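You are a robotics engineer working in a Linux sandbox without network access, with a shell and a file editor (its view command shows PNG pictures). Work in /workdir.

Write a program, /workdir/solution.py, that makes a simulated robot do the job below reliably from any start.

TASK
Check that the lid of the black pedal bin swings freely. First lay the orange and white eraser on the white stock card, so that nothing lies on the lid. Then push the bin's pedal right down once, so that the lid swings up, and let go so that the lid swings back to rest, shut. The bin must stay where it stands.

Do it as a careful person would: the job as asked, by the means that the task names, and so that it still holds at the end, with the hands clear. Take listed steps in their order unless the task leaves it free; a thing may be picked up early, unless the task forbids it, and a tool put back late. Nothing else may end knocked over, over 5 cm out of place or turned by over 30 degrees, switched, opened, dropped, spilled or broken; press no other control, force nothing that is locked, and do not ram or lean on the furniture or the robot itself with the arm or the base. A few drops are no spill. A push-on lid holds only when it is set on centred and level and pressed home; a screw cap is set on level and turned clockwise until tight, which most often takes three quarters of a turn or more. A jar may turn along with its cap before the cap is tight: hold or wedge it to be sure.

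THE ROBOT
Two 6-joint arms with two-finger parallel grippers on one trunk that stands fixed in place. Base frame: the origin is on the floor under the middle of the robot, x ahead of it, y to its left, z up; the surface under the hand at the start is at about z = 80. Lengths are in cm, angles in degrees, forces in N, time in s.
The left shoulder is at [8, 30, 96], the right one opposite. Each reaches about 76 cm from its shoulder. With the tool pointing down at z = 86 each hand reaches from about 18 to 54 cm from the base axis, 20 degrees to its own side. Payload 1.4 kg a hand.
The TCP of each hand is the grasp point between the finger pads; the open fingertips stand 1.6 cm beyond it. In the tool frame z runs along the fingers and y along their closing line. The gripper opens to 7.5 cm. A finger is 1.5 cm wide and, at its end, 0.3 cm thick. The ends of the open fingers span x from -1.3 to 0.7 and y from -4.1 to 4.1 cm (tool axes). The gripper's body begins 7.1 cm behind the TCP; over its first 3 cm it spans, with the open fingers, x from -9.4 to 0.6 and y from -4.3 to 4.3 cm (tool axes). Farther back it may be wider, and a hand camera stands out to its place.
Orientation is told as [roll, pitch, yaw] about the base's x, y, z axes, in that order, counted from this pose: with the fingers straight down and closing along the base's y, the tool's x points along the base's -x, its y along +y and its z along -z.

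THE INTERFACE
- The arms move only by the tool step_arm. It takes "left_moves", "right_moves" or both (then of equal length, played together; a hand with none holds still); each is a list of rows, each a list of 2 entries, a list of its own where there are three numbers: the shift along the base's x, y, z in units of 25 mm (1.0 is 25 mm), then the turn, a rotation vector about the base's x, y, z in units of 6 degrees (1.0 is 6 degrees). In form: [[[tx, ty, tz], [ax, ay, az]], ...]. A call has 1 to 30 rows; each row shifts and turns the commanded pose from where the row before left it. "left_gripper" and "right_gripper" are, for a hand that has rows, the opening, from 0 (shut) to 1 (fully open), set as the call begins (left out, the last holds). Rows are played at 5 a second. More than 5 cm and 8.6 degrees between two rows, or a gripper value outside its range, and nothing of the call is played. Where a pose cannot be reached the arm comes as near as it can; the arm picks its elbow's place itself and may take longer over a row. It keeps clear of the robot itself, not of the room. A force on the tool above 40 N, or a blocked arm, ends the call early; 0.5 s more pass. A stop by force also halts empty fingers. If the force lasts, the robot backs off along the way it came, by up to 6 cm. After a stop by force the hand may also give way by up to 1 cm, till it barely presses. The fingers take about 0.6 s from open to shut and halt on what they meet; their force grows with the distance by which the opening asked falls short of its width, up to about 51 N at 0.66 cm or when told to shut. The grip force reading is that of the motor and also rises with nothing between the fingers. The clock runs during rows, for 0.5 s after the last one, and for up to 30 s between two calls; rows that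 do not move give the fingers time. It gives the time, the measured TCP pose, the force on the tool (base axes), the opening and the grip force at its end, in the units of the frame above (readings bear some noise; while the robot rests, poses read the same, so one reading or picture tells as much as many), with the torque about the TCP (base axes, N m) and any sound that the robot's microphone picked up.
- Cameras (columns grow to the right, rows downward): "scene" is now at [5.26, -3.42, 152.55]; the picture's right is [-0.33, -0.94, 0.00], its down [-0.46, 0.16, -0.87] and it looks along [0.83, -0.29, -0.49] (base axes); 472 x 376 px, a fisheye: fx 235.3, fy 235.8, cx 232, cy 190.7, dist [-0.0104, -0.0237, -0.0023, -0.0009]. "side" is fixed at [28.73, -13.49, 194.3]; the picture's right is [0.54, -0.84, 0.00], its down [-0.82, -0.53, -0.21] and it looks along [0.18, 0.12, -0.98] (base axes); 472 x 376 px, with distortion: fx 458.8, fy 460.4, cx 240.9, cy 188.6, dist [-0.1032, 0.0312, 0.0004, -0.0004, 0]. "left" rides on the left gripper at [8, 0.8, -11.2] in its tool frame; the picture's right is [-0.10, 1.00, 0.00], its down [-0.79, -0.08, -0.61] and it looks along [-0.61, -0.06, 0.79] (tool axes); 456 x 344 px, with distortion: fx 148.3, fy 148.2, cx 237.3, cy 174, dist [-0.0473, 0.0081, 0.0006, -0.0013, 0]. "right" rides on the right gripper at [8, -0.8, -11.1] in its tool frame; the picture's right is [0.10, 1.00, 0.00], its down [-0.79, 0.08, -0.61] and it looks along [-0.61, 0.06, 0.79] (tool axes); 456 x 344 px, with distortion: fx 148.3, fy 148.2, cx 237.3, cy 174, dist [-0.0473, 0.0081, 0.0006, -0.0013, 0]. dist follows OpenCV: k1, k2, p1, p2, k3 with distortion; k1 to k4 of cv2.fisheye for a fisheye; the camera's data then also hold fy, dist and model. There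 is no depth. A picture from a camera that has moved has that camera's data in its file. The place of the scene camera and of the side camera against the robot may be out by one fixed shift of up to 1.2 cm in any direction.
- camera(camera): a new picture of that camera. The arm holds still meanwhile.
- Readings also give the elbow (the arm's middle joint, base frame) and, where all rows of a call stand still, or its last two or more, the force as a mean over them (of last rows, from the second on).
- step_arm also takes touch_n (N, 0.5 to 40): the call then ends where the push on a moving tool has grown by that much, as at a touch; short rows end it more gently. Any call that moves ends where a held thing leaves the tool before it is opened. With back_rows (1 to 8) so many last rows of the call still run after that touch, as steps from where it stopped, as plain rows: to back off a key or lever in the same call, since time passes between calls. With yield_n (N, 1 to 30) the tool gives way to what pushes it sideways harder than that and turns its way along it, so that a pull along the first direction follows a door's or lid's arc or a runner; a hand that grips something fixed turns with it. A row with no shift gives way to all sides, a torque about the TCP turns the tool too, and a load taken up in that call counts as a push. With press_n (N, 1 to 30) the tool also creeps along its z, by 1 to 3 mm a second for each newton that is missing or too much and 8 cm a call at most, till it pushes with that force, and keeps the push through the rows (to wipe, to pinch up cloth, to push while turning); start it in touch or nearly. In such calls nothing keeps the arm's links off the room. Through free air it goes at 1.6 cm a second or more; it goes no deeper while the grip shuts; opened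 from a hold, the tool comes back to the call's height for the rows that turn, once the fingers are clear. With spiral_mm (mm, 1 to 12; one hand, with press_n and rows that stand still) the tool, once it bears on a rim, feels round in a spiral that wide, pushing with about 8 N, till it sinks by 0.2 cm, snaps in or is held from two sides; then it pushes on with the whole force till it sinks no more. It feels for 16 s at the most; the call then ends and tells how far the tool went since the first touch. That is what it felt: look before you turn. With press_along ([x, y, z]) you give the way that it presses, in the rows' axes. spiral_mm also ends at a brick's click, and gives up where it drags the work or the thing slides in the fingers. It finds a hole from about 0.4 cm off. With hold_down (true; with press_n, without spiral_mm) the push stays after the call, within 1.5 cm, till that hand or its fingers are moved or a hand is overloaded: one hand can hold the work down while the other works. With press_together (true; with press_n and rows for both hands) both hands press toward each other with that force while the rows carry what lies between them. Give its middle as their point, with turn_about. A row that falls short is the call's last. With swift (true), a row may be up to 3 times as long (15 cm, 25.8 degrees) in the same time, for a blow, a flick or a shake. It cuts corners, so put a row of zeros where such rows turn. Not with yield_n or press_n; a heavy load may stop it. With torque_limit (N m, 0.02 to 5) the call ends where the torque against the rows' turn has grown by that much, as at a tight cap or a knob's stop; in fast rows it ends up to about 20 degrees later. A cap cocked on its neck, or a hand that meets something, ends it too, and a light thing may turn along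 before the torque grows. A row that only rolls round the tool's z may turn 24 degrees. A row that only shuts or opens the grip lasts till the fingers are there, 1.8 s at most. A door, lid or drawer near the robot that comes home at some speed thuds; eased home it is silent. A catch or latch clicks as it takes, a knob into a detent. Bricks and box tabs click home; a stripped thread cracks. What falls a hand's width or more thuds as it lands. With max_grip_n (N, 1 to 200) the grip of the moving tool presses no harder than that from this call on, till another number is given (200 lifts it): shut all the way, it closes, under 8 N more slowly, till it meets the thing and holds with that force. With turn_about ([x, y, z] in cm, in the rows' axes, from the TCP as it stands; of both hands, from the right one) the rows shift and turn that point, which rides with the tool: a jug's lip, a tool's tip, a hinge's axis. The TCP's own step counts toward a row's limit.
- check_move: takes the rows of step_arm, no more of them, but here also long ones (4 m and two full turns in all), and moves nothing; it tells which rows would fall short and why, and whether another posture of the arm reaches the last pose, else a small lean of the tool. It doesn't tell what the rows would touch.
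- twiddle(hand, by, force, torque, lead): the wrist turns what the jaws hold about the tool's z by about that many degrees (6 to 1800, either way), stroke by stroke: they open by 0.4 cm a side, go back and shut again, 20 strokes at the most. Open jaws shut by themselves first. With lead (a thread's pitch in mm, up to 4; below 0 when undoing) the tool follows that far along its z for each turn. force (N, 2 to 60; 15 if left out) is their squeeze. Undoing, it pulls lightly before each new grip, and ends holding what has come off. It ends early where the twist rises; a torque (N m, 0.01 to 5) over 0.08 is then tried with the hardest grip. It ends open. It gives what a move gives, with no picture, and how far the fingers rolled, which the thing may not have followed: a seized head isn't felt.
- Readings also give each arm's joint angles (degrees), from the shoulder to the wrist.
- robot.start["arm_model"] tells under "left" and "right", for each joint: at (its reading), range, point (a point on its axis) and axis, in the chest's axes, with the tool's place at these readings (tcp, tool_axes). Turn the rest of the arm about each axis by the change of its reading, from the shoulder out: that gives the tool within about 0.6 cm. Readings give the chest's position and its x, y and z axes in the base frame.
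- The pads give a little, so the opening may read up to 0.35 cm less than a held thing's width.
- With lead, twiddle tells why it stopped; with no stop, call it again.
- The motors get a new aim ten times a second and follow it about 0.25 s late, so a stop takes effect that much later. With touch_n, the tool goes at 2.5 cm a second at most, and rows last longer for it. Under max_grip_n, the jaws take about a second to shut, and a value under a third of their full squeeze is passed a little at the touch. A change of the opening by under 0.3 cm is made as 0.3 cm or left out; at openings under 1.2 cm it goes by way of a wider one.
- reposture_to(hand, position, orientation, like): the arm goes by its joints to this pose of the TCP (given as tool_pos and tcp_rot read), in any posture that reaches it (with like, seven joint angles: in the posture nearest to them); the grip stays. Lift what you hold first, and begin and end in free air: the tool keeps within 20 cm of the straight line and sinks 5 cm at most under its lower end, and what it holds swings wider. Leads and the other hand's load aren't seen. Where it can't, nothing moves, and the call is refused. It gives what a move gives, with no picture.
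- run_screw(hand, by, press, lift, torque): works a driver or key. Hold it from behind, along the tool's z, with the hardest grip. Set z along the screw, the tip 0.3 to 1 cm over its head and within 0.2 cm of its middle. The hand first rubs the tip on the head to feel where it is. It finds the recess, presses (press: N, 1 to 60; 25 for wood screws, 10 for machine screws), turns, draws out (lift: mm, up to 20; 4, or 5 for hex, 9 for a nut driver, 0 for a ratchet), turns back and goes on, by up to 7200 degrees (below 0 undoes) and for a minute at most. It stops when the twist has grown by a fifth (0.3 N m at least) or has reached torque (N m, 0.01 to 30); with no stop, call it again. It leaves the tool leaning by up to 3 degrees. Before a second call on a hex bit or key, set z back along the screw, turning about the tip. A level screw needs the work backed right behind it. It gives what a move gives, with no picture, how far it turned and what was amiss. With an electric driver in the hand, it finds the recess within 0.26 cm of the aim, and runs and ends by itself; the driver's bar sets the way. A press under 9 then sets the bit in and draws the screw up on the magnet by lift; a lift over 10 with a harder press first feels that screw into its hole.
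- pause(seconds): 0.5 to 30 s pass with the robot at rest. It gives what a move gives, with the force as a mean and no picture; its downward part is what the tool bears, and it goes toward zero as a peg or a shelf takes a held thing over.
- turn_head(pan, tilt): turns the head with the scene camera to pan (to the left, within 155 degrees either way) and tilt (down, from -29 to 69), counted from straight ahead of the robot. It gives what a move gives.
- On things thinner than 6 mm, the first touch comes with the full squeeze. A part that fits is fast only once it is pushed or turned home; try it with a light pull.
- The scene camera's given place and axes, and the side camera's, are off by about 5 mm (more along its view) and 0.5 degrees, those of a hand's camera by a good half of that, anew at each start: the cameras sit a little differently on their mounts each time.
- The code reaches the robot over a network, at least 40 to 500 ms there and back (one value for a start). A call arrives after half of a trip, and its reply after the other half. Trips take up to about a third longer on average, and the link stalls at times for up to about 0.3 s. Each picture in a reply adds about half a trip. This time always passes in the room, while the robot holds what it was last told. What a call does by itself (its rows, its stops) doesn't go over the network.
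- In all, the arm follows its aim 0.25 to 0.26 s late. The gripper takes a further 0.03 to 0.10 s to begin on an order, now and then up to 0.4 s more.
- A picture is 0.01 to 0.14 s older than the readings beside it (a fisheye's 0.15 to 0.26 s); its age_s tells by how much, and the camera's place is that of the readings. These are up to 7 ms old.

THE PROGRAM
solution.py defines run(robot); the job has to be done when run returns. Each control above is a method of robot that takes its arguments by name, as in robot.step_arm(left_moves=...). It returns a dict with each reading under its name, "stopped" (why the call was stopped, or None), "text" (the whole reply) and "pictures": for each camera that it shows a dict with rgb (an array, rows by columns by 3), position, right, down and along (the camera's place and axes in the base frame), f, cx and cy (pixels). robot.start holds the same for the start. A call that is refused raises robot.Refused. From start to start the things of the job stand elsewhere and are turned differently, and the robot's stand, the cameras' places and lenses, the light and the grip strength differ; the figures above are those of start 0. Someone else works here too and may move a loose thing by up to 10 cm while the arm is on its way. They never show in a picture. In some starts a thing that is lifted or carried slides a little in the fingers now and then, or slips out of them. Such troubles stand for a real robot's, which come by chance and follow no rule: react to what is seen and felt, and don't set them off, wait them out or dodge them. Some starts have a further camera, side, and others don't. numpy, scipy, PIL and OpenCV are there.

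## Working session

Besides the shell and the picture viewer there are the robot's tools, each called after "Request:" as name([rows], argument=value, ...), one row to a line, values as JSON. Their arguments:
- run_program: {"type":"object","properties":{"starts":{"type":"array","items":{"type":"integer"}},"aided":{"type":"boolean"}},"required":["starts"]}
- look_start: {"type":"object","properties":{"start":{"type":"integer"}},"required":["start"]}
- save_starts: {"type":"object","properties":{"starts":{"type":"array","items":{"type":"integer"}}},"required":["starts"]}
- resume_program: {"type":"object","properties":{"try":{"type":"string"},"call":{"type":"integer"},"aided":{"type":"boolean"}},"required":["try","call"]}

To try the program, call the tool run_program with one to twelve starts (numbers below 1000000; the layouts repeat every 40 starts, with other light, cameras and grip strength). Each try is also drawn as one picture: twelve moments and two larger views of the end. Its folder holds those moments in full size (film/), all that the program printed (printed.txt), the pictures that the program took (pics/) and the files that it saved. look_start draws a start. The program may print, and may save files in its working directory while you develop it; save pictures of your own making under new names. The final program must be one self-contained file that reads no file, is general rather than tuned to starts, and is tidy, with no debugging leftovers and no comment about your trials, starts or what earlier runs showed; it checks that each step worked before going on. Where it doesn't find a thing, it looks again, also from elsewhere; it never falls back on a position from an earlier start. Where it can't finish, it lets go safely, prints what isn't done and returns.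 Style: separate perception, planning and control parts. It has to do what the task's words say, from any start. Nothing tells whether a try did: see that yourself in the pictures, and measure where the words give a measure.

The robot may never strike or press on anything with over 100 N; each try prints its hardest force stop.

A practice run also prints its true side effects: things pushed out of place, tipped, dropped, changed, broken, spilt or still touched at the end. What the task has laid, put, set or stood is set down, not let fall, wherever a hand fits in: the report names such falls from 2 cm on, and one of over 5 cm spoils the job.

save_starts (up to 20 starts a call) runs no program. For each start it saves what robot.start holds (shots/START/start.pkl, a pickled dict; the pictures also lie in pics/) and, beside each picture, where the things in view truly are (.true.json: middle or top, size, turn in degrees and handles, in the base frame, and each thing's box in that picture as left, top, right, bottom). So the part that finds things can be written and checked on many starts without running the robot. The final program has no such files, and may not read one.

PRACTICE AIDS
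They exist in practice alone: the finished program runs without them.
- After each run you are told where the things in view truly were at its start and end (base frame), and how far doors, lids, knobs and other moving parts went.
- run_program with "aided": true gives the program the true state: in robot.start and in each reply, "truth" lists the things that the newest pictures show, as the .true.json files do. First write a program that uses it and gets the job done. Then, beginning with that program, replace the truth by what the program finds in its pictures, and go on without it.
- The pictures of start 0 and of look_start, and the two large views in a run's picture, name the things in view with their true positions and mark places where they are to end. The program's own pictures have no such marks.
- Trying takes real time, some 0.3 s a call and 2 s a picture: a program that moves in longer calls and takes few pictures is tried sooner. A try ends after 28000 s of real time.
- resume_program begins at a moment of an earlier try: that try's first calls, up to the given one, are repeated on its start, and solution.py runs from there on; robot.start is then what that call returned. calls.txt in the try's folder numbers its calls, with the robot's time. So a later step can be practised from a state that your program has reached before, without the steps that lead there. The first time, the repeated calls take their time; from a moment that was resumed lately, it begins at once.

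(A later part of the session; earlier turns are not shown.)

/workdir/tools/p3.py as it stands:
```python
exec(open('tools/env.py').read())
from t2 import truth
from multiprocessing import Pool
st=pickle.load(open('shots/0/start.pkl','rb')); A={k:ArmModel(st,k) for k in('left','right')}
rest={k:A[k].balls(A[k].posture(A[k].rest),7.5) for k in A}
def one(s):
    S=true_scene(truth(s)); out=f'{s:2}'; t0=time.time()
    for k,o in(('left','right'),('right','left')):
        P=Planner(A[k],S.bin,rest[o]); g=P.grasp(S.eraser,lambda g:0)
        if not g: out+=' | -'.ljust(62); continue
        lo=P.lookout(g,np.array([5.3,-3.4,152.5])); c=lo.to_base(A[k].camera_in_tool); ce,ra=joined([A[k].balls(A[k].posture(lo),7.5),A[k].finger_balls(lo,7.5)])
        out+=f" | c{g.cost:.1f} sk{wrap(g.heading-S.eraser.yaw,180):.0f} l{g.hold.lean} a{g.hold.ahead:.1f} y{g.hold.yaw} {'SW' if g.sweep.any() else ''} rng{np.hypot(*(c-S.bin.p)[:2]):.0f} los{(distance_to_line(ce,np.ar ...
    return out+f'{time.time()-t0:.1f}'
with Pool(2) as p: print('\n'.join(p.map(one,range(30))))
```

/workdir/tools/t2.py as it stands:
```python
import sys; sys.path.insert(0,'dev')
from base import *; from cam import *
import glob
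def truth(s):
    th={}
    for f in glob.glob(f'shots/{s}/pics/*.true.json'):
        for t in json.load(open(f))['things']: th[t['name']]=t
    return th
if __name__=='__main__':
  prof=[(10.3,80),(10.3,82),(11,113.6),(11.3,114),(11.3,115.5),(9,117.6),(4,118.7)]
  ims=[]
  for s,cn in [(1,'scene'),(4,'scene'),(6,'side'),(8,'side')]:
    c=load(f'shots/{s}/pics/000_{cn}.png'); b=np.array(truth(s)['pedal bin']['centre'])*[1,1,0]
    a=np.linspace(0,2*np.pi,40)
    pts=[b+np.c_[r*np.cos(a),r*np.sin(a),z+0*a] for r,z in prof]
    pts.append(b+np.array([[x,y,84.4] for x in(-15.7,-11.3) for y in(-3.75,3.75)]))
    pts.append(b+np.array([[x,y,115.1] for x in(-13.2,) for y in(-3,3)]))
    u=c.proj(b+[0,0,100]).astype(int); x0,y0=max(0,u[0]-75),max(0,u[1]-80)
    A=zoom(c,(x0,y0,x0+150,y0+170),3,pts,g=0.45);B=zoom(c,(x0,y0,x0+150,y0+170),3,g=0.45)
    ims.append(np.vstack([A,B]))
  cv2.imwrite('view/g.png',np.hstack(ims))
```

```bash
cd /workdir && cat src/b_1fit.py
```

```text
# ======================================================================================
# Perception
# ======================================================================================

WIDEST_RAY = 1.15
EDGE_WEIGHT = 0.5
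SEARCH_REACH = 50
SEARCH_DRAWS = 4000


class View:
    """One picture with its camera.

    Its layers tell how dark, white and orange each pixel is, and how large a clear step is there.
    """

    def __init__(self, picture, arm_balls):
        left, _, right = np.linalg.svd(np.array([picture[axis] for axis in ("right", "down", "along")]).T)
        self.pose = Pose(np.array(picture["position"], float), left @ right)
        self.focal = np.array([picture["f"], picture.get("fy", picture["f"])])
        self.centre = np.array([picture["cx"], picture["cy"]])
        self.fisheye = picture.get("model") == "fisheye"
        self.dist = np.zeros(5)
        self.dist[:len(picture.get("dist", []))] = picture.get("dist", [])
        rgb = cv2.GaussianBlur(np.asarray(picture["rgb"], np.float32), (0, 0), 0.6)
        red, green, blue = rgb.transpose(2, 0, 1)
        grey, white = rgb.mean(axis=2), rgb.min(axis=2)
        self.orange = np.clip(np.minimum((red - green) / 0.42, (green - blue) / 0.35), 0, None)
        self.purity = self.orange / (red + 15)
        self.layers = {"dark": (-grey, (cv2.GaussianBlur(grey, (0, 0), 5) + 12) / 3),
                       "white": (white, (cv2.GaussianBlur(white, (0, 0), 5) + 40) / 6),
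                       "orange": (self.orange, np.full_like(grey, 70))}
        self.open = self.uncovered(*arm_balls)

    def raised(self, height):
        view = copy(self)
        view.pose = self.pose.shifted(height * UP)
        return view

    def with_arms(self):
        """The same view, not leaving out the parts where the arms show."""
        view = copy(self)
        view.open = np.ones_like(self.open)
        return view

    def scale_at(self, point):
        """Pixels to the cm."""
        return self.focal[0] / np.linalg.norm(point - self.pose.p)

    def uncovered(self, centres, radii, step=4):
        """1 where no part of an arm shows, else 0."""
        rows, columns = self.orange.shape
        grid = np.stack(np.meshgrid(np.arange(0, columns, step), np.arange(0, rows, step)), axis=-1)
        offsets = centres - self.pose.p
        distances = np.linalg.norm(offsets, axis=1)
        apart = distances > radii + 1.5
        edge = np.sqrt(distances[apart] ** 2 - radii[apart] ** 2)
        covered = (self.rays(grid + (step - 1) / 2) @ offsets[apart].T > edge).any(axis=-1)
        return np.kron(~covered, np.ones((step, step), np.float32))[:rows, :columns]

    def bend(self, angle):
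        """How far from the picture's middle, in focal lengths, a ray at this angle to the axis shows."""
        k = self.dist
        if self.fisheye:
            return angle * np.polyval([*k[3::-1], 1], angle ** 2)
        return np.tan(angle) * np.polyval([k[4], k[1], k[0], 1], np.tan(angle) ** 2)

    def project(self, points):
        local = self.pose.to_local(points)
        aside = np.hypot(local[..., 0], local[..., 1]) + 1e-9
        angle = np.minimum(np.arctan2(aside, local[..., 2]), WIDEST_RAY)
        return self.centre + self.focal * local[..., :2] * (self.bend(angle) / aside)[..., None]

    def rays(self, pixels):
        flat = (np.asarray(pixels, float) - self.centre) / self.focal
        aside = np.linalg.norm(flat, axis=-1, keepdims=True) + 1e-9
        angles = np.linspace(0, WIDEST_RAY, 400)
        angle = np.interp(aside, self.bend(angles), angles)
        return np.concatenate([flat / aside * np.sin(angle), np.cos(angle)], axis=-1) @ self.pose.R.T

    def at_height(self, pixel, z):
        ray = self.rays(pixel)
        return self.pose.p + ray * (z - self.pose.p[2]) / min(ray[2], -0.02)

    @staticmethod
    def sample(layer, pixels):
        return ndimage.map_coordinates(layer, [pixels[..., 1], pixels[..., 0]], order=1, mode="nearest")

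    def shows(self, pixels):
        inside = ((pixels > 2) & (pixels < np.array(self.orange.shape[::-1]) - 3)).all(axis=-1)
        within_lens = np.linalg.norm((pixels - self.centre) / self.focal, axis=-1) < self.bend(WIDEST_RAY) - 0.03
        return inside & within_lens & (self.sample(self.open, pixels) > 0.5)


class Solid:
    """A convex shape that stands out in one layer of a picture, but for any faces left out."""

    def __init__(self, corners, layer, samples, left_out=None):
        hull = ConvexHull(corners)
        self.layer, self.samples, self.planes = layer, samples, hull.equations
        self.triangles, self.neighbours = hull.points[hull.simplices], hull.neighbors.copy()
        sides = np.diff(self.triangles, axis=1)
        clockwise = (np.cross(sides[:, 0], sides[:, 1]) * self.planes[:, :3]).sum(1) < 0
        self.triangles[clockwise] = self.triangles[clockwise, ::-1]
        self.neighbours[clockwise] = self.neighbours[clockwise, ::-1]
        self.counted = ~left_out(self.planes[:, :3]) if left_out else np.ones(len(self.planes), bool)

    def outline(self, eye):
        """Points spread evenly round the shape as seen from the eye, and the outline's way at each."""
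        facing = (self.planes[:, :3] @ eye + self.planes[:, 3] > 0) & self.counted
        face, corner = np.nonzero(facing[:, None] & ~facing[self.neighbours])
        if not len(face):
            return np.zeros((0, 3)), np.zeros((0, 3))
        starts, ends = self.triangles[face, (corner + 1) % 3], self.triangles[face, (corner + 2) % 3]
        lengths = np.linalg.norm(unit(ends - eye) - unit(starts - eye), axis=1) + 1e-9
        passed = np.cumsum(lengths)
        marks = (np.arange(self.samples) + 0.5) / self.samples * passed[-1]
        edge = np.searchsorted(passed, marks)
        way = (ends - starts)[edge]
        return ends[edge] - way * ((passed[edge] - marks) / lengths[edge])[:, None], unit(way)

    def hides(self, eye, points, reach=1.0):
        """Which of the lines from the eye to the points, drawn out by reach, meet the shape."""
        height = self.planes[:, :3] @ eye + self.planes[:, 3]
        approach = (eye - points) @ self.planes[:, :3].T
        crossing = height / np.where(approach == 0, 1e-9, approach)
        enters = np.where(approach >= 0, crossing, 0).max(axis=1, initial=0)
        return enters < np.where(approach < 0, crossing, reach).min(axis=1, initial=reach)


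@dataclass(frozen=True)
class Outline:
    """Points on a thing's outline in its own frame, the way along it, and the layer that shows each."""
    points: np.ndarray
    ways: np.ndarray
    layers: np.ndarray

    @staticmethod
    def of(solids, pose, view, behind=None):
        """Solids of one layer merge where they overlap; behind is a bin that may hide the thing."""
        eye, parts = pose.to_local(view.pose.p), []
        for solid in solids:
            points, ways = solid.outline(eye)
            keep = np.ones(len(points), bool)
            for other in solids:
                if other is not solid and other.layer == solid.layer:
                    keep &= ~other.hides(eye, points, reach=1e3)
            for other in BIN if behind else ():
                keep &= ~other.hides(behind.to_local(view.pose.p), behind.to_local(pose.to_base(points) + 0.25 * UP))
            parts.append((points[keep], ways[keep], np.full(keep.sum(), solid.layer)))
        return Outline(*joined(parts))

    def in_picture(self, view, pose, shifts=np.zeros(3)):
        """The points' pixels and outward normals, with the thing at the pose, shifted in many ways at once."""
        points = pose.to_base(self.points) + shifts[..., None, :]
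        pixels = view.project(points)
        along = unit(view.project(points + 0.05 * self.ways @ pose.R.T) - pixels + 1e-12)
        return pixels, along[..., ::-1] * [-1, 1]

    def steps(self, view, pixels, normals, width):
        """How much more each point's layer shows just inside than just outside, in clear steps."""
        steps = np.zeros(pixels.shape[:-1])
        for name in set(self.layers):
            mine = self.layers == name
            values, clear_step = view.layers[name]
            here, out = pixels[..., mine, :], width * normals[..., mine, :]
            step = view.sample(values, here - out) - view.sample(values, here + out)
            steps[..., mine] = step / view.sample(clear_step, here)
        return steps

    def edges(self, view, pixels, normals, offsets):
        """How strong an edge along the outline lies at each offset from each point.

        The glossy bin may be lighter than what is behind it, and its gleams have soft borders:
        for it, sharpness counts more than the step's sign.
        """
        probes = pixels + offsets[..., None] * normals
        strength = self.steps(view, probes, normals, 1.0)
        if (self.layers == "dark").all():
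            along = 2 * normals[..., ::-1] * [1, -1]
            fine = (strength + sum(self.steps(view, probes + s * along, normals, 1.0) for s in (-1, 1))) / 3
            sharp = np.abs(fine) - 0.3 * np.abs(self.steps(view, probes, normals, 4.0)) - 0.02
            strength = sharp * np.where(fine > 0, 4.0, 2.0)
        return np.clip(strength, 0, None) * view.shows(probes)

    def nearest_edges(self, view, pixels, normals, reach):
        """How far out along each normal the picture's edge lies, and how far that is to be trusted."""
        shares = np.linspace(-1, 1, 61)[:, None]
        offsets, each = shares * reach, np.arange(len(pixels))
        strength = self.edges(view, pixels, normals, offsets)
        best = (np.sqrt(np.minimum(strength, 1.5)) * (1 - 0.4 * shares ** 2)).argmax(axis=0)
        crest = np.clip(strength - 0.6 * strength[best, each], 0, None) * (np.abs(offsets - offsets[best, each]) < 2)
        trust = np.clip(strength[best, each] / 0.4 - 0.25, 0, 1) * view.shows(pixels)
        return (crest * offsets).sum(0) / (crest.sum(0) + 1e-9), trust

    def likelihood(self, view, pixels, normals, reach):
        """For each whole offset up to reach, how like the thing's border it is: an edge, plain on its inside."""
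        strength = self.edges(view, pixels, normals, np.arange(-reach - 12, reach + 1.0)[:, None])
        edge = strength / (strength + 0.3)
        inside = sum(edge[first:first + 2 * reach + 1] for first in range(8)) / 8
        return (ndimage.maximum_filter1d(edge, 3, axis=0)[12:] + edge[12:]) / 2 - 0.6 * inside

    def contrast(self, view, pose, width, shifts=np.zeros(3)):
        """From 0 to 1: how well the picture bears out the outline. Parts not in view count a little."""
        pixels, normals = self.in_picture(view, pose, shifts)
        steps = np.clip(self.steps(view, pixels, normals, width), -0.5, 1)
        shown = view.shows(pixels)
        return (steps * shown).sum(-1) / (shown.sum(-1) + 0.15 * (~shown).sum(-1) + 1e-9)


class Fit:
    """Moves a thing till its outline lies on edges of the picture.

    slack holds how far it may be off along and about the anchor's axes; a change counts in these units.
    """

    def __init__(self, view, solids, pose, slack, anchor=None, behind=None):
        self.view, self.solids, self.pose, self.behind = view, solids, pose, behind
        self.slack, self.anchor = np.array(slack, float), anchor or upright(pose.p, 0)

    def moved(self, change):
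        shift, turn = (change * self.slack).reshape(2, 3)
        return self.pose.carried(self.anchor, Pose(self.anchor.to_base(shift), self.anchor.R @ turn_by(turn)))

    def linearised(self, change):
        """The outline, its pixels and normals, and how far each part of a change takes them along these."""
        outline = Outline.of(self.solids, self.moved(change), self.view, self.behind)
        pixels, normals = outline.in_picture(self.view, self.moved(change))
        nudged = np.array([outline.in_picture(self.view, self.moved(change + 0.01 * axis))[0] for axis in np.eye(6)])
        return outline, pixels, normals, ((nudged - pixels) * normals).sum(2).T / 0.01

    def settled(self, change, shares):
        """Follows the nearest edges, which are sought ever closer by."""
        for share in shares:
            outline, pixels, normals, slopes = self.linearised(change)
            reach = np.clip(share * np.linalg.norm(slopes, axis=1), 2.0, 36.0)
            misses, trust = outline.nearest_edges(self.view, pixels, normals, reach)
            step = np.zeros(6)
            for tolerance in (1.0, 0.6, 0.4, 0.4):
                weights = EDGE_WEIGHT * trust / (1 + ((misses - slopes @ step) / (tolerance * reach)) ** 2) ** 2
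                weighted = slopes.T * weights / (1 + (0.2 * reach) ** 2)
                step = np.linalg.solve(weighted @ slopes + np.eye(6), weighted @ misses - change)
            change = change + step
        return change

    def near(self):
        return self.moved(self.settled(np.zeros(6), (1.0, 0.7, 0.45, 0.3, 0.15, 0.08)))

    def merits(self, likelihoods, shown, changes):
        return likelihoods @ shown / (shown.sum() + 0.3 * (~shown).sum() + 1e-9) - 0.006 * (changes ** 2).sum(-1)

    def merit(self, change):
        outline, pixels, normals, _ = self.linearised(change)
        return self.merits(outline.likelihood(self.view, pixels, normals, 0)[0], self.view.shows(pixels), change)

    def guesses(self, count):
        """Changes that each lay four points on edges drawn by lot; the best of them that differ."""
        outline, pixels, normals, slopes = self.linearised(np.zeros(6))
        table, shown = outline.likelihood(self.view, pixels, normals, SEARCH_REACH), self.view.shows(pixels)
        offsets = np.arange(-SEARCH_REACH, SEARCH_REACH + 1.0)
        odds = np.clip(table, 0, None) ** 2 * (table >= ndimage.maximum_filter1d(table, 5, axis=0)) * shown
        odds *= np.exp(-0.5 * (offsets[:, None] / (1.5 * np.linalg.norm(slopes, axis=1) + 1)) ** 2)
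        if not odds.any():
            return []
        lots = np.random.default_rng(0).choice(odds.size, (SEARCH_DRAWS, 4), p=odds.ravel() / odds.sum())
        rows, points = np.unravel_index(lots, odds.shape)
        drawn = slopes[points].transpose(0, 2, 1)
        changes = (drawn @ np.linalg.solve(slopes[points] @ drawn + 2 * np.eye(4), offsets[rows, None]))[..., 0]
        moves = changes @ slopes.T
        rows = np.clip(np.rint(moves).astype(int) + SEARCH_REACH, 0, 2 * SEARCH_REACH)
        scores = self.merits(ndimage.gaussian_filter1d(table, 1, axis=0)[rows, np.arange(len(pixels))], shown, changes)
        return changes[peaks(scores + 1, moves[:, shown] / np.sqrt(shown.sum()), count, 3.0)]

    def anywhere(self):
        """The best of many fits within the slack, and its merit."""
        changes = [self.settled(guess, (0.4, 0.25, 0.15, 0.08, 0.08)) for guess in [np.zeros(6), *self.guesses(8)]]
        change = max(changes, key=self.merit)
        return self.moved(change), self.merit(change)


def support(view, solids, pose, behind=None):
    return float(Outline.of(solids, pose, view, behind).contrast(view, pose, 1.6))


def grid(*axes):
    return np.array(list(product(*axes)), float)


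def peaks(scores, places, count, apart):
    """The indices of the best scores whose places lie apart."""
    scores, found = scores.copy(), []
    while len(found) < count and scores.max() > 0:
        found.append(int(scores.argmax()))
        scores[np.linalg.norm(places - places[found[-1]], axis=1) < apart] = 0
    return found
```

```bash
cd /workdir && cat src/b_2things.py src/b_3eyes.py dev/trace.py tools/env.py tools/tr.sh tools/build.sh
```

```text
def turned(profile):
    return np.array([radius * level(angle) + z * UP for radius, z in profile for angle in range(0, 360, 9)])


def eraser_part(start, end):
    half = ERASER_SIZE / 2
    return box_corners([start, -half[1], -half[2]], [end, half[1], half[2]])


TAB = Solid(box_corners(*LID_TAB), "dark", 12)
LID = [Solid(turned(LID_PROFILE), "dark", 80), TAB]
PEDAL_PLATE = Solid(box_corners(*PEDAL), "dark", 30)
BIN = [Solid(turned([*LID_PROFILE, (BIN_RADIUS, RIM_BOTTOM)]), "dark", 140), TAB, PEDAL_PLATE,
       Solid(turned(BODY_PROFILE), "dark", 160), Solid(turned(FOOT_PROFILE), "dark", 60)]
CARD = [Solid(box_corners([*-CARD_SIZE / 2, -0.05], [*CARD_SIZE / 2, 0.05]), "white", 48)]
SLEEVE_START = ERASER_SIZE[0] / 2 - SLEEVE_LENGTH
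SLEEVE_MIDDLE = np.array([SLEEVE_START + SLEEVE_LENGTH / 2, 0.0, 0.0])
ERASER = [Solid(eraser_part(SLEEVE_START, ERASER_SIZE[0] / 2), "orange", 32, lambda n: np.abs(n[:, 0]) > 0.5),
          Solid(eraser_part(-ERASER_SIZE[0] / 2, SLEEVE_START), "white", 20, lambda n: n[:, 0] > 0.5)]
WORK_AREA = np.array([(24.0, -48.0), (78.0, 48.0)])


def in_work_area(points):
    return ((points[..., :2] > WORK_AREA[0]) & (points[..., :2] < WORK_AREA[1])).all(axis=-1)


def best_of(view, solids, poses, needed):
    score, pose = max(((support(view, solids, pose), pose) for pose in poses), key=lambda s: s[0], default=(0, None))
    return pose if score > needed else None


def find_bin(view):
    """The bin anywhere on the table, in a picture from above; its height takes up the camera's error."""
    shifts, places, scores = grid(np.arange(-6, 6, 1.5), np.arange(-6, 6, 1.5), [0]), [], []
    for middle in grid(np.arange(44, 70, 12), np.arange(-36, 37, 12), [TABLE_Z]):
        bin_ = upright(middle, 180)
        scores.append(Outline.of(BIN, bin_, view).contrast(view, bin_, 4.0, shifts))
        places.append(middle + shifts)
    places, fits = np.vstack(places), []
    for index in peaks(np.concatenate(scores), places, 3, 4.0):
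        bin_ = Fit(view, BIN, upright(places[index], 180), (2, 2, 1.2, 0.01, 0.01, 0.01)).near()
        turns = [upright(bin_.p, yaw) for yaw in sorted(range(120, 241, 10), key=lambda yaw: abs(yaw - 180))]
        bin_ = max(turns, key=lambda pose: support(view, BIN, pose) - 0.0004 * abs(wrap(pose.yaw - 180)))
        fits.append(Fit(view, BIN, bin_, (1, 1, 1, 0.01, 0.01, 2)).near())
    return best_of(view, BIN, fits, 0.4)


def refine_bin(view, bin_, spot, slack):
    """The bin as a hand's camera sees it, or None; slack holds at the spot, along the line of sight first."""
    bin_, merit = Fit(view, BIN, bin_, slack, upright(spot, heading_of(spot - view.pose.p))).anywhere()
    return bin_ if merit > 0.15 else None


def find_card(view, bin_, around, spread, slack):
    """The card on the table, within spread of a pose; slack is how far off the table's height and slope may be."""
    steps = np.arange(-spread, spread + 0.1, 1.3)
    places = grid(steps, steps, [0]) + [*around.p[:2], TABLE_Z]
    places = places[in_work_area(places) & view.shows(view.project(places))
                    & ~BIN[3].hides(bin_.to_local(view.pose.p), bin_.to_local(places))]
    if not len(places):
        return None
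    turns = [upright([*around.p[:2], TABLE_Z], yaw) for yaw in range(0, 180, 12)]
    width = 1.0 + (0.6 + 0.6 * slack[0]) * view.scale_at(around.p)
    scores = np.array([Outline.of(CARD, card, view).contrast(view, card, width, places - card.p) for card in turns])
    starts = [Pose(places[index], turns[scores[:, index].argmax()].R)
              for index in peaks(scores.max(axis=0), places, 6, 2.5)]
    fits = [Fit(view, CARD, card, (1.5, 1.5, *slack, slack[1], 8)).anywhere()[0] for card in [around, *starts]]
    return best_of(view, CARD, fits, 0.45)


def orange_spots(view):
    """The middle and the area of each orange patch."""
    labels, _ = ndimage.label((view.orange > 25) & (view.purity > 0.5) & (view.open > 0))
    for label, area in enumerate(np.bincount(labels.ravel())[1:], 1):
        if area >= 6:
            yield np.array(ndimage.center_of_mass(view.orange, labels, label))[::-1], area


def find_eraser(view, bin_, slack, expected=None):
    """The eraser on the lid or on the table. On the card its white end hardly shows: expected tells which it is."""
    def on_lid(point, yaw):
        return eraser_on_lid(bin_, point, yaw)

    def merit(eraser):
        near = expected is not None and np.linalg.norm(eraser.p - expected.p) < 7
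        return support(view, ERASER, eraser, bin_) + (0.3 * np.cos(np.radians(eraser.yaw - expected.yaw)) if near else 0)

    fits = []
    for pixel, area in orange_spots(view):
        point, seat = view.at_height(pixel, lid_height(bin_, bin_.p) + 0.5), on_lid
        for _ in range(3):
            point = view.at_height(pixel, lid_height(bin_, point) + 0.8)
        if np.linalg.norm((point - bin_.p)[:2]) > BIN_RADIUS or view.pose.p[2] < point[2] + 5:
            point, seat = view.at_height(pixel, TABLE_Z + 0.8), eraser_on_table
        if not in_work_area(point) or not 1.5 < area / view.scale_at(point) ** 2 < 40:
            continue
        turns = [seat(point - SLEEVE_MIDDLE[0] * level(yaw), yaw) for yaw in range(0, 360, 15)]
        scores = np.array([merit(eraser) for eraser in turns])
        for index in peaks(scores, np.array([eraser.R[:, 0] for eraser in turns]), 3, 0.7):
            eraser = Fit(view, ERASER, turns[index], (0.8, 0.8, *slack, slack[1], 10), behind=bin_).near()
            fits.append(on_lid(eraser.p, eraser.yaw) if seat is on_lid else eraser)
    fits = [eraser for eraser in fits if sleeve_showing(view, eraser, bin_)[0] > 0.45]
    eraser = max(fits, key=merit, default=None)
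    return eraser if eraser and merit(eraser) > 0.55 else None


def find_held_eraser(view, pads, hold):
    """The hold as the hand's camera shows it, else as given. pads is where the hold has the eraser level."""
    def hold_of(eraser):
        nose = eraser.R @ level(hold.yaw)
        ahead, _, up = nose @ pads.R
        return replace(hold, lean=hold.lean + heading_of([ahead, -up]), ahead=(eraser.p - pads.p) @ nose)

    def merit(eraser):
        seen = hold_of(eraser)
        return support(view, ERASER, eraser) - 0.0015 * abs(seen.lean - hold.lean) - 0.02 * abs(seen.ahead - hold.ahead)

    shifts, options = grid(np.arange(-3.6, 3.7, 0.3), [0], (-0.4, 0, 0.4)), []
    for droop in range(-132, 73, 8):
        axes = pads.R @ turn_by([0, droop, 0])
        eraser = Pose(pads.p, axes @ turn_by(hold.yaw * UP))
        scores = Outline.of(ERASER, eraser, view).contrast(view, eraser, 3.0, shifts @ axes.T)
        eraser = eraser.shifted(axes @ shifts[scores.argmax()])
        options.append(Fit(view, ERASER, eraser, (0.4, 0.3, 0.25, 0.5, 5, 0.5), eraser).near())
    options = [eraser for eraser in options if np.greater(sleeve_showing(view, eraser), (0.45, 80)).all()]
    eraser = max(options, key=merit, default=None)
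    return hold_of(eraser) if eraser and support(view, ERASER, eraser) > 0.55 else hold


def sleeve_showing(view, eraser, bin_=None, blur=0):
    """How orange the picture is where the sleeve should show, and over how many pixels that is."""
    sight = unit(eraser.to_local(view.pose.p) - SLEEVE_MIDDLE)
    along = np.linspace(-1.4, 1.4, 5)
    top = grid(along, (-0.6, 0, 0.6), [np.sign(sight[2]) * 0.6])
    side = grid(along, [np.sign(sight[1]) * 1.1], (-0.2, 0.2))
    points = eraser.to_base(np.vstack([top, side]) + SLEEVE_MIDDLE)
    faces = SLEEVE_LENGTH * ERASER_SIZE[1:] * np.abs(sight[:0:-1]) * view.scale_at(eraser.p) ** 2
    pixels = view.project(points)
    areas = np.repeat(faces / [len(top), len(side)], [len(top), len(side)]) * view.shows(pixels)
    if bin_:
        areas *= ~BIN[0].hides(bin_.to_local(view.pose.p), bin_.to_local(points))
    purity = ndimage.maximum_filter(view.purity, 2 * blur + 1)
    return float(view.sample(purity, pixels) @ areas / (areas.sum() + 1e-9)), float(areas.sum())


def lid_angle(view, bin_):
    """How far the lid stands open."""
    hinge, eye = bin_.to_base(HINGE), bin_.to_local(view.pose.p)

    def merit(angle):
        lid = bin_.carried(Pose(hinge, np.eye(3)), Pose(hinge, turn_by(-angle * bin_.R[:, 1])))
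        outline = Outline.of(LID, lid, view)
        free = ~BIN[3].hides(eye, bin_.to_local(lid.to_base(outline.points)), reach=1e3)
        outline = Outline(outline.points[free], outline.ways[free], outline.layers[free])
        return outline.contrast(view, lid, 2.0) * free.sum() / (free.sum() + 8)

    return max(range(0, 95, 3), key=merit)


def clutter(view, point):
    """From 0 up: how much the picture shows other than bare table round a point."""
    pixels = view.project(grid(np.arange(-5, 5.1), np.arange(-5, 5.1), [0]) + [*point[:2], TABLE_Z])
    shades, clear_steps = (view.sample(layer, pixels) for layer in view.layers["dark"])
    return float(2 * np.abs(shades - np.median(shades)).mean() / clear_steps.mean() + 1 - view.shows(pixels).mean())


def has_moved(before, after):
    """Whether the eraser lies elsewhere against the bin in one scene than in the other."""
    eraser = before.with_bin(after.bin).eraser
    return np.linalg.norm(eraser.p - after.eraser.p) > 1.2 or abs(wrap(eraser.yaw - after.eraser.yaw)) > 15


class Eyes:
    """Takes pictures and finds the things in them.

    The head finds them on the table. A hand's camera then finds them as that arm reckons places,
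    which takes out the centimetres by which the arm's readings are off.
    """
    HEAD_AIMS = ((-5, 45), (15, 52), (-25, 52), (0, 30))
    HEAD_SLACK, HAND_SLACK = (0.05, 0.05), (1.0, 2.5)
    FIRST_LOOK, NEXT_LOOK = (1.5, 1.5, 1.5, 3, 3, 2), (0.3, 0.5, 0.6, 1, 1.5, 1)

    def __init__(self, robot, hands):
        self.robot, self.hands = robot, hands
        self.head_aim = None
        self.head_place = np.array(robot.start["pictures"]["scene"]["position"], float)
        self.head_error = 0.0
        self.overview = None
        self.surveyed = None
        self.seen_twice = False

    def view(self, camera):
        balls = joined([hand.balls() for hand in self.hands.values()])
        return View(self.robot.camera(camera=camera)["pictures"][camera], balls)

    def head_view(self, head_aim=None):
        head_aim = head_aim or self.head_aim
        if head_aim != self.head_aim:
            self.robot.turn_head(pan=head_aim[0], tilt=head_aim[1])
            self.robot.pause(seconds=0.5)
            self.head_aim = head_aim
        return self.view("scene").raised(self.head_error)

    def overviews(self):
        """Views of the whole table, each with the bin, and with the camera's height set right by the bin."""
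        cameras = [self.HEAD_AIMS[0], *(["side"] if "side" in self.robot.start["pictures"] else []),
                   *self.HEAD_AIMS[1:]]
        for camera in cameras:
            view = self.view(camera) if camera == "side" else self.head_view(camera)
            bin_ = find_bin(view)
            if bin_:
                error = TABLE_Z - bin_.p[2]
                self.head_error += 0.0 if camera == "side" else error
                yield view.raised(error), bin_.shifted(error * UP)

    def survey(self, expected=None):
        """Finds all three things, from other angles too where one is missing."""
        card = eraser = found_bin = None
        for view, bin_ in self.overviews():
            seen = find_eraser(view, bin_, self.HEAD_SLACK, expected)
            if seen:
                self.overview, found_bin, eraser = view, bin_, seen
            card = find_card(view, bin_, upright([*WORK_AREA.mean(axis=0), TABLE_Z], 0), 48, self.HEAD_SLACK) or card
            if card and eraser:
                before, self.surveyed = self.surveyed, Scene(found_bin, card, eraser)
                self.seen_twice = before is not None and not has_moved(before, self.surveyed)
                return self.surveyed
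        raise Setback(f"the {'card' if eraser else 'eraser'} isn't to be seen")

    def look_at_lid(self, hand, scene):
        """From where the hand's camera has the whole lid in view."""
        bin_ = refine_bin(self.view(hand.side), scene.bin, scene.eraser.p, self.FIRST_LOOK)
        if bin_ is None:
            raise Setback("the hand's camera doesn't make out the lid")
        return scene.with_bin(bin_)

    def check_unmoved(self):
        """Looks from above whether the eraser still lies as surveyed, unless the arm hides it."""
        for view, bin_ in islice(self.overviews(), 1 + ("side" in self.robot.start["pictures"])):
            expected = self.surveyed.with_bin(bin_)
            around = expected.eraser.p + grid((-4, 0, 4), (-4, 0, 4), [0])
            if view.shows(view.project(around)).all():
                seen = find_eraser(view, bin_, self.HEAD_SLACK)
                if (seen is None and not self.seen_twice) or (seen and has_moved(expected, replace(expected, eraser=seen))):
                    raise Setback("the eraser isn't where it was")
                return

    def look_at_eraser(self, hand, scene):
        """From close by. On the lid it shows only from the side, so there the lid tells most of its place."""
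        view = self.view(hand.side)
        if is_on_lid(scene.eraser):
            scene = scene.with_bin(refine_bin(view, scene.bin, scene.eraser.p, self.NEXT_LOOK) or scene.bin)
        elif seen := find_eraser(view, scene.bin, self.HAND_SLACK, scene.eraser):
            return replace(scene, eraser=seen)
        purity, area = sleeve_showing(view, scene.eraser, scene.bin, blur=3)
        if area > 80 and purity < 0.35 and not self.seen_twice:
            raise Setback("the eraser isn't where it was")
        if area > 80 and purity > 0.35:
            sight = upright(scene.eraser.p, heading_of(scene.eraser.p - view.pose.p))
            fit = Fit(view, ERASER, scene.eraser, (0.2, 0.5, 0.2, 0.5, 0.5, 2), sight, scene.bin)
            return replace(scene, eraser=fit.near())
        return scene

    def look_at_card(self, hand, scene, hold):
        """The scene with the card as the hand's camera shows it, and how the eraser sits in that hand."""
        view = self.view(hand.side)
        card = (find_card(view, scene.bin, scene.card, 13, self.HAND_SLACK)
                or find_card(self.head_view(), scene.bin, scene.card, 13, self.HEAD_SLACK))
        if not hold.endwise:
            pads = Pose(hand.pose.to_base(PADS), hand.pose.R @ aim(0, hold.lean).T)
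            hold = find_held_eraser(view.with_arms(), pads, hold)
        return replace(scene, card=card or scene.card), hold

    def look_at_pedal(self, hand, bin_, slack):
        return refine_bin(self.view(hand.side), bin_, pedal_spot(bin_), slack)

    def lid_angle(self):
        return lid_angle(self.head_view(self.HEAD_AIMS[0]), self.surveyed.bin)

    def clutter_at(self, point):
        return clutter(self.overview, point)


# ---- development only
import pickle, time as _time
LOG=[]; STATE={}
_print=print
def trace(*a):
    with open('trace.txt','a') as f: _print(*a,file=f)
def print(*a):
    trace(*a); _print(*a)
def T(n):
    return STATE.get(n)
def flat(x):
    if isinstance(x,Pose): return ('P',x.p,x.R)
    if isinstance(x,Scene): return ('S',flat(x.bin),flat(x.card),flat(x.eraser))
    if isinstance(x,Hold): return ('H',x.side,x.lean,x.ahead,x.yaw)
    if isinstance(x,tuple): return list(x)
    if isinstance(x,list): return [flat(y) for y in x]
    return x
class Spy:
    def __init__(s,robot):
        s.r=robot; s.start=robot.start; s.Refused=robot.Refused; s.note(robot.start)
    def note(s,r):
        for t in r.get('truth') or []: STATE[t['name']]=t
        if 'time' in r: STATE['time']=r['time']
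        return r
    def step_arm(s,**k):
        r=s.note(s.r.step_arm(**k)); STATE['calls']=STATE.get('calls',0)+1
        if r['stopped'] or r.get('heard') or 'out of reach' in r['text']: trace('   !!',r['time'],r['stopped'],r.get('heard'),[l for l in r['text'].split('\n') if 'reach' in l])
        return r
    def turn_head(s,**k): return s.note(s.r.turn_head(**k))
    def pause(s,**k): return s.note(s.r.pause(**k))
    def camera(s,**k):
        r=s.note(s.r.camera(**k)); H=STATE['hands']
        LOG.append(dict(args=flat(STATE.get('args')),tag=STATE.get('tag'),cam=k['camera'],pic=r['pictures'][k['camera']],truth={n:t for n,t in STATE.items() if isinstance(t,dict) and 'centre' in t},seen=[t['name'] for t in r.get('truth') or []],
            hands={n:(h.pose.p,h.pose.R,h.gap,h.balls()) for n,h in H.items()}))
        return r
def er():
    t=T('eraser'); return f"E{t['centre']} y{t['yaw']} t{t['tilt']}" if t else ''
def traced(cls,name,fmt):
    f=getattr(cls,name)
    def g(s,*a,**k):
        STATE['tag']=name if cls.__name__.endswith('Eyes') else STATE.get('tag')
        if cls.__name__=='Eyes': STATE['args']=[x for x in a if not isinstance(x,Hand)]
        r=f(s,*a,**k); m=fmt(s,r,*a)
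        if m is not None: trace(f"{STATE.get('time',0):6.1f} {name}",m)
        return r
    setattr(cls,name,g)
def gs(g): return f"{g.hold.side} c{g.cost:.1f} h{g.heading:.0f} l{g.hold.lean} a{g.hold.ahead:.1f} {'L' if g.hold.endwise else 'W'}{' SWEEP' if g.sweep.any() else ''} {g.pose.p.round(1)}"
def ps(p): return f"{p.p.round(1)} y{p.yaw:.0f}"
def hs(h): return f"{h.pose.p} lag{(h.pose.p-h.aimed.p).round(1)} F{h.force.round()} gap {h.gap}"
traced(Job,'choose_grasp',lambda s,r:gs(r)+f" skew {wrap(r.heading-s.scene.eraser.yaw,180):.0f}")
traced(Hand,'sweep',lambda s,r,w:hs(s)+' '+er())
traced(Job,'straddle_eraser',lambda s,r,h,g,b:gs(g))
traced(Job,'release_on',lambda s,r,h,p:f"h{p.heading:.0f} l{p.lean} c{p.cost:.1f} {p.eraser.p.round(1)} "+er())
traced(Job,'rise',lambda s,r,h,*a:f"gap {h.gap} "+er())
traced(Hand,'land',lambda s,r,h,fl,**k:f"{r:.2f} free {fl:.1f} "+hs(s)+' '+er())
traced(Hand,'grip',lambda s,r,*a:f"{a} gap {s.gap} "+er())
traced(Hand,'press',lambda s,r,*a:f"{r:.2f} "+hs(s)+f" pedal {(T('pedal') or {}).get('now')}")
traced(Eyes,'survey',lambda s,r,*a:f"bin {ps(r.bin)} card {ps(r.card)} er {ps(r.eraser)} "+er())
traced(Eyes,'check_unmoved',lambda s,r:None)
for _n in('look_at_lid','look_at_eraser'): traced(Eyes,_n,lambda s,r,*a:f"bin turn {turn_between(turn_by(180*UP),r.bin.R).round(1)} er {ps(r.eraser)} "+er())
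traced(Eyes,'look_at_card',lambda s,r,*a:f"card {ps(r[0].card)} tilt {r[1].lean-np.degrees(np.arccos(-a[0].pose.R[2,2])):.0f} a{r[1].ahead:.1f} "+er())
traced(Eyes,'look_at_pedal',lambda s,r,*a:r and f"{pedal_spot(r).round(1)} turn {turn_between(turn_by(180*UP),r.R).round(1)}")
traced(Eyes,'lid_angle',lambda s,r,*a:r)
_init=Job.__init__
def _i(s,robot):
    _init(s,robot); STATE['hands']=s.hands
Job.__init__=_i
_run=run
def run(robot):
    try: _run(Spy(robot))
    finally:
        pickle.dump(LOG,open('log.pkl','wb')); trace('time',STATE.get('time'),'calls',STATE.get('calls'))
import os; os.environ['OMP_NUM_THREADS']=os.environ['OPENBLAS_NUM_THREADS']='1'
import sys,pickle,glob,time,json; sys.path[:0]=['dev','tools']
for f in ['src/a_geometry.py']+sorted(glob.glob('src/b_*.py'))+['src/c_planning.py','src/c_planning2.py']: exec(compile(open(f).read(),f,'exec'))
np.set_printoptions(precision=2,suppress=True,linewidth=170)
def logs(pat,cam=None,tag=None):
    for f in sorted(glob.glob(f'runs/{pat}/log.pkl')):
        for i,l in enumerate(pickle.load(open(f,'rb'))):
            if 'hands' in l and (cam is None or l['cam'] in cam) and (tag is None or l['tag'] in tag): l['id']=f.split('/')[1]+f':{i}'; yield l
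def unflat(x):
    if isinstance(x,list): return [unflat(y) for y in x]
    if isinstance(x,tuple): return Pose(*x[1:]) if x[0]=='P' else Hold(*x[1:]) if x[0]=='H' else Scene(*map(unflat,x[1:]))
    return x
def view_of(l):
    B=[h[3] for h in l['hands'].values()]
    for p,R,gap,_ in l['hands'].values(): B.append(ArmModel.finger_balls(Pose(p,R),gap))
    return View(l['pic'],(np.vstack([b[0] for b in B]),np.concatenate([b[1] for b in B])))
def true_scene(t):
    b=t['pedal bin']['centre']; B=upright([b[0],b[1],80],t['pedal bin']['yaw']-90); e=t['eraser']; c=t['stock card']; p=np.array(e['centre'])
    return Scene(B,upright(c['centre'],c['yaw']),eraser_on_lid(B,p,e['yaw']+180) if p[2]>100 else eraser_on_table(p,e['yaw']+180))
def draw(l,v,items,sc=2,box=None,g=0.6,text=''):
    rgb=l['pic']['rgb']; x0,y0,x1,y1=box or (0,0,rgb.shape[1],rgb.shape[0])
    pad=cv2.copyMakeBorder((rgb*(0.6+0.4*v.open[...,None])).astype(np.uint8),200,200,200,200,0)
    im=cv2.resize((255*(pad[y0+200:y1+200,x0+200:x1+200,::-1]/255.)**g).astype(np.uint8),None,fx=sc,fy=sc,interpolation=cv2.INTER_CUBIC)
    for solids,pose,col in items:
        if pose is None: continue
        for u in (Outline.of(solids,pose,v).in_picture(v,pose)[0]-[x0,y0]+0.5)*sc-0.5:
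            if np.abs(u).max()<4000: cv2.circle(im,tuple(int(round(a*8)) for a in u),8,col,-1,cv2.LINE_AA,3)
    cv2.putText(im,text or l['id'],(3,12),0,0.45,(0,255,255),1)
    return im
def sheet(ims,nc,out='view/g.png'):
    H=max(i.shape[0] for i in ims);W=max(i.shape[1] for i in ims)
    ims=[cv2.copyMakeBorder(i,0,H-i.shape[0],0,W-i.shape[1],0) for i in ims]
    while len(ims)%nc: ims.append(ims[0]*0)
    cv2.imwrite(out,np.vstack([np.hstack(ims[i:i+nc]) for i in range(0,len(ims),nc)]))
#!/bin/bash
# tr.sh run [head]
sed 's/  */ /g; s/\[ /[/g' runs/$1/trace.txt | cut -c1-${3:-190} | head -${2:-100}
#!/bin/bash
# build.sh true|dev|final
cd /workdir
case $1 in
 true) cat src/a_geometry.py dev/true_eyes.py src/c_planning.py src/c_planning2.py src/d_control.py src/e_job.py dev/trace.py;;
 dev) cat src/a_geometry.py src/b_*.py src/c_planning.py src/c_planning2.py src/d_control.py src/e_job.py dev/trace.py;;
 final) cat src/a_geometry.py src/b_*.py src/c_planning.py src/c_planning2.py src/d_control.py src/e_job.py;;
esac > solution.py
python3 -c "import runpy; runpy.run_path('solution.py')"
```

```bash
cd /workdir && ls runs | tail -30; tools/tr.sh 011_start13 40 220; echo; tools/tr.sh 011_start7 40 220; python3 tools/p3.py
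```

```text
003_start3
004_start3
005_start0
005_start4
006_start0
007_start0
008_start0
008_start4
009_start1
009_start4
010_start0
010_start2
010_start3
010_start5
010_start6
010_start7
011_start0
011_start12
011_start13
011_start3
011_start7
011_start9
 7.9 survey bin [59.9 -15. 80. ] y-179 card [51.5 9.9 80. ] y50 er [64. -16.4 119.2] y-97 E[63.9, -16.2, 119.3] y89.0 t4
 7.9 choose_grasp right c4.2 h56 l86 a0.8 W [63.6 -17.7 119.3] skew -27
 13.9 look_at_lid bin turn [-3.1 -2.9 0.4] er [65.2 -15.4 121.9] y-97 E[63.9, -16.2, 119.3] y89.0 t4
 17.0 look_at_eraser bin turn [-2.6 -3.1 0.5] er [65.1 -15.4 122.1] y-97 E[63.9, -16.2, 119.3] y89.0 t4
 19.4 look_at_eraser bin turn [-2.8 -4.2 0.4] er [65.2 -15.3 121.7] y-97 E[63.9, -16.2, 119.3] y89.0 t4
 34.4 land -0.59 free 0.6 [63.88 -17.73 121.18] lag[-0.2 0.1 1. ] F[-6. -0. -4.] gap 7.51 E[64.4, -16.4, 119.3] y81.0 t4
 34.4 straddle_eraser right c5.3 h47 l86 a2.1 W SWEEP [63.9 -17.8 121.8]
 !! 40.3 None thud, thud []
 40.3 sweep [62.4 -16.2 121.6] lag[-0.2 0.3 0.5] F[-10. 0. -6.] gap 7.51 E[84.1, -18.6, 80.6] y-95.0 t180
 43.0 rise gap 7.51 E[84.1, -18.6, 80.6] y-95.0 t180
Trying again: the eraser isn't to be seen.
Trying again: the eraser isn't to be seen.
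Trying again: the eraser isn't to be seen.
Trying again: the eraser isn't to be seen.
Trying again: the eraser isn't to be seen.
Trying again: the eraser isn't to be seen.
Trying again: the eraser isn't to be seen.
Trying again: the eraser isn't to be seen.
Trying again: the eraser isn't to be seen.
Trying again: the eraser isn't to be seen.
Trying again: the eraser isn't to be seen.
Not done: lay the eraser on the card; push the pedal right down and let go; see the lid shut and the eraser in place (the eraser isn't seen on the card).
time 268.7 calls 20

 7.2 survey bin [55.2 -13.7 80. ] y-180 card [44.7 5.5 80. ] y154 er [58. -12.5 119.3] y-84 E[57.8, -13.4, 119.4] y99.0 t4
 7.2 choose_grasp left c3.3 h-66 l89 a2.1 W [57.4 -9.8 119.2] skew 18
 13.8 look_at_lid bin turn [0.9 -2. 0.5] er [58.1 -14.5 121.2] y-84 E[57.8, -13.4, 119.4] y99.0 t4
 16.7 look_at_eraser bin turn [1.6 -1.2 0.4] er [58.3 -14.1 121.8] y-84 E[57.8, -13.4, 119.4] y99.0 t4
Trying again: the left arm doesn't reach the eraser.
 22.2 survey bin [55.3 -13.8 80. ] y-180 card [44.7 5.5 80. ] y154 er [58.1 -12.5 119.3] y-84 E[57.8, -13.4, 119.4] y99.0 t4
 22.2 choose_grasp right c5.2 h60 l80 a2.0 W SWEEP [57.5 -15.1 119.6] skew -36
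 28.0 look_at_lid bin turn [-2.1 -2.6 0.1] er [57.5 -13.1 121.8] y-84 E[57.8, -13.4, 119.4] y99.0 t4
 30.8 look_at_eraser bin turn [-3.3 -2.3 0.2] er [57.3 -13.2 121.6] y-84 E[57.8, -13.4, 119.4] y99.0 t4
 33.3 look_at_eraser bin turn [-1.6 -2.7 0.4] er [57.6 -13.5 121. ] y-84 E[57.8, -13.4, 119.4] y99.0 t4
 39.8 land 0.48 free -0.6 [56.86 -16.2 121.71] lag[-0.1 -0.1 0.4] F[-6. 0. -4.] gap 7.5 E[57.8, -13.4, 119.4] y99.0 t4
 39.8 straddle_eraser right c5.6 h60 l83 a2.0 W SWEEP [56.9 -16.2 121.2]
 45.6 sweep [55.24 -15.17 122.29] lag[-0.1 -0. 0.1] F[-7. 1. -5.] gap 7.5 E[57.4, -12.3, 119.3] y81.0 t4
 48.5 rise gap 7.5 E[57.4, -12.3, 119.3] y81.0 t4
 52.4 survey bin [55.3 -13.8 80. ] y-180 card [44.7 5.5 80. ] y154 er [57.8 -11.3 119.3] y-101 E[57.4, -12.3, 119.3] y81.0 t4
 52.4 choose_grasp right c5.5 h61 l83 a2.0 W [56.5 -15. 121.1] skew -18
 58.3 look_at_lid bin turn [-2.5 -2.9 -0. ] er [57.2 -12.1 121.5] y-102 E[57.4, -12.3, 119.3] y81.0 t4
 61.2 look_at_eraser bin turn [-2.7 -2.5 -0. ] er [57. -12. 121.7] y-100 E[57.4, -12.3, 119.3] y81.0 t4
 63.3 look_at_eraser bin turn [-2.2 -2.3 0.2] er [57.4 -12.4 121. ] y-100 E[57.4, -12.3, 119.3] y81.0 t4
 73.6 land -0.08 free 0.3 [56.72 -15.05 121.22] lag[-0.1 -0. 0.8] F[-4. 0. -5.] gap 7.5 E[57.4, -12.3, 119.3] y81.0 t4
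 73.6 straddle_eraser right c5.6 h62 l83 a2.0 W [56.6 -14.9 121.3]
 !! 80.0 None thud []
 80.0 grip (0.0, 5) gap 0.0 E[72.6, -13.7, 80.6] y160.0 t0
 82.3 grip (1.0,) gap 7.48 E[72.6, -13.7, 80.6] y160.0 t0
 85.3 rise gap 7.48 E[72.6, -13.7, 80.6] y160.0 t0
Trying again: the fingers shut to 0.0 cm, which isn't the eraser.
Trying again: the eraser isn't to be seen.
Trying again: the eraser isn't to be seen.
Trying again: the eraser isn't to be seen.
Trying again: the eraser isn't to be seen.
Trying again: the eraser isn't to be seen.
Trying again: the eraser isn't to be seen.
Trying again: the eraser isn't to be seen.
Trying again: the eraser isn't to be seen.
Trying again: the eraser isn't to be seen.
Not done: lay the eraser on the card; push the pedal right down and let go; see the lid shut and the eraser in place (the eraser isn't seen on the card).
time 252.4 calls 33
 0 | c1.0 sk0 l83 a0.7 y0  rng25 los5 rt1                        | c1.1 sk0 l83 a0.1 y0  rng35 los5 rt1                       0.5
 1 | c7.9 sk45 l86 a1.4 y0 SW rng25 los8 rt1                     | c0.9 sk-9 l74 a0.0 y-180  rng28 los7 rt1                   0.4
 2 | c7.6 sk-36 l86 a2.1 y-180 SW rng30 los6 rt1                 | c0.7 sk9 l62 a-0.2 y-180  rng31 los7 rt1                   0.6
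 3 | c4.8 sk-9 l86 a2.1 y0  rng26 los6 rt1                       | c3.1 sk-90 l86 a-0.0 y-90  rng27 los6 rt1                  0.4
 4 | c3.3 sk18 l83 a2.0 y180  rng26 los8 rt1                     | c2.0 sk-27 l80 a0.1 y0  rng26 los6 rt1                     0.4
 5 | c0.8 sk0 l77 a0.7 y0  rng26 los6 rt1                        | c2.0 sk27 l83 a0.1 y0  rng27 los-1 rt2                     0.7
 6 | c1.8 sk0 l86 a1.4 y0  rng30 los6 rt1                        | c0.5 sk0 l65 a-0.1 y0  rng34 los5 rt1                      0.7
 7 | c3.0 sk18 l89 a1.4 y0  rng25 los8 rt1                       | c5.9 sk-36 l83 a2.0 y-180 SW rng25 los7 rt1                0.3
 8 | c4.6 sk-45 l86 a1.4 y0 SW rng26 los5 rt1                    | c0.9 sk9 l74 a0.6 y0  rng29 los5 rt1                       0.5
 9 | c5.6 sk-27 l89 a2.1 y0 SW rng25 los6 rt1                    | c3.0 sk27 l77 a0.7 y0  rng27 los6 rt1                      0.4
10 | c1.2 sk-0 l80 a1.3 y180  rng29 los7 rt1                     | c2.2 sk90 l65 a-0.3 y90  rng28 los6 rt1                    0.6
11 | c5.6 sk36 l86 a2.1 y180 SW rng25 los6 rt1                   | c0.9 sk0 l77 a0.7 y0  rng26 los8 rt1                       0.5
12 | c3.8 sk0 l89 a2.1 y0  rng25 los6 rt1                        | c4.5 sk-90 l83 a0.5 y-90  rng25 los5 rt1                   0.3
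13 | -                                                           | c4.3 sk-27 l89 a0.8 y-180  rng25 los8 rt1                  0.2
14 | c7.0 sk-45 l89 a1.4 y-180 SW rng27 los7 rt1                 | c1.7 sk18 l77 a1.3 y-180  rng29 los5 rt1                   0.5
15 | c2.6 sk18 l83 a2.0 y0  rng25 los8 rt1                       | c2.1 sk-90 l65 a-0.3 y-90  rng30 los5 rt1                  0.5
16 | -                                                           | c2.4 sk-27 l86 a0.8 y0  rng25 los7 rt1                     0.3
17 | c3.2 sk-90 l83 a0.5 y-90  rng25 los6 rt1                    | c2.0 sk-9 l80 a2.0 y-180  rng28 los7 rt1                   0.4
18 | -                                                           | c1.6 sk-9 l77 a1.3 y-180  rng28 los6 rt1                   0.3
19 | c1.3 sk-18 l77 a0.1 y-180  rng32 los6 rt1                   | c2.6 sk-18 l86 a0.8 y-180  rng28 los1 rt2                  0.6
20 | c0.9 sk9 l77 a0.1 y0  rng25 los7 rt1                        | c2.0 sk-27 l80 a0.1 y-180  rng24 los5 rt1                  0.6
21 | c1.6 sk-9 l86 a0.8 y0  rng29 los7 rt1                       | c1.2 sk18 l71 a0.6 y0  rng38 los5 rt1                      0.6
22 | c1.0 sk-0 l83 a0.7 y180  rng30 los6 rt1                     | c2.3 sk-0 l89 a2.1 y180  rng36 los7 rt1                    0.5
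23 | c1.1 sk-9 l80 a0.7 y180  rng30 los6 rt1                     | c1.3 sk-9 l80 a0.7 y180  rng25 los-2 rt2                   0.8
24 | c1.0 sk9 l77 a0.1 y0  rng27 los8 rt1                        | c2.5 sk-18 l77 a2.0 y-180  rng27 los9 rt1                  0.6
25 | c3.9 sk-18 l77 a2.0 y0  rng27 los7 rt1                      | c1.8 sk27 l62 a-0.2 y0  rng33 los6 rt1                     0.5
26 | c3.8 sk-36 l80 a1.3 y-180 SW rng26 los6 rt1                 | c1.7 sk18 l74 a1.9 y-180  rng28 los6 rt1                   0.5
27 | c1.1 sk0 l86 a0.2 y0  rng26 los7 rt1                        | c1.9 sk27 l80 a0.1 y0  rng27 los-1 rt2                     0.5
28 | c1.8 sk-18 l83 a1.3 y0  rng30 los6 rt1                      | c2.3 sk-9 l83 a1.3 y0  rng28 los5 rt1                      0.5
29 | c2.6 sk-90 l77 a-0.1 y90  rng26 los8 rt1                    | c0.7 sk0 l71 a0.6 y0  rng28 los5 rt1                       0.5
```

```bash
cd /workdir && ls runs/011_start13 runs/011_start13/film | head -40; ls runs/011_start13/pics | head -30; cat runs/011_start13/calls.txt | head -40 | cut -c1-200
```

```text
runs/011_start13:
calls.txt
film
film.png
log.pkl
pics
printed.txt
solution.py
trace.txt

runs/011_start13/film:
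00_0s.png
01_27s.png
02_55s.png
03_80s.png
04_105s.png
05_130s.png
06_172s.png
07_203s.png
08_227s.png
09_244s.png
10_259s.png
11_269s.png
000_left.json
000_left.png
000_right.json
000_right.png
000_scene.json
000_scene.png
000_side.json
000_side.png
006_scene.json
006_scene.png
009_right.json
009_right.png
010_scene.json
010_scene.png
012_right.json
012_right.png
014_right.json
014_right.png
035_scene.json
035_scene.png
036_side.json
036_side.png
040_scene.json
040_scene.png
043_scene.json
043_scene.png
046_scene.json
046_scene.png
049_scene.json
049_scene.png
1 2.6 s step_arm
2 5.3 s step_arm
3 6.5 s turn_head
4 7.9 s pause
5 8.1 s camera
6 13.9 s step_arm
7 14.0 s camera
8 14.8 s camera
9 17.0 s step_arm
10 17.2 s camera
11 19.4 s step_arm
12 19.6 s camera
13 21.6 s step_arm
14 22.6 s step_arm
15 23.9 s step_arm
16 25.8 s step_arm
17 26.9 s step_arm
18 28.0 s step_arm
19 29.1 s step_arm
20 30.1 s step_arm
21 31.2 s step_arm
22 32.3 s step_arm
23 33.4 s step_arm
24 34.4 s step_arm
25 40.3 s step_arm
26 43.0 s step_arm
27 48.0 s step_arm
28 48.1 s camera
29 50.1 s camera
30 53.3 s turn_head
31 54.5 s pause
32 54.7 s camera
33 58.2 s turn_head
34 59.3 s pause
35 59.5 s camera
36 62.9 s turn_head
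37 64.0 s pause
38 64.2 s camera
39 67.3 s turn_head
40 68.5 s pause
```

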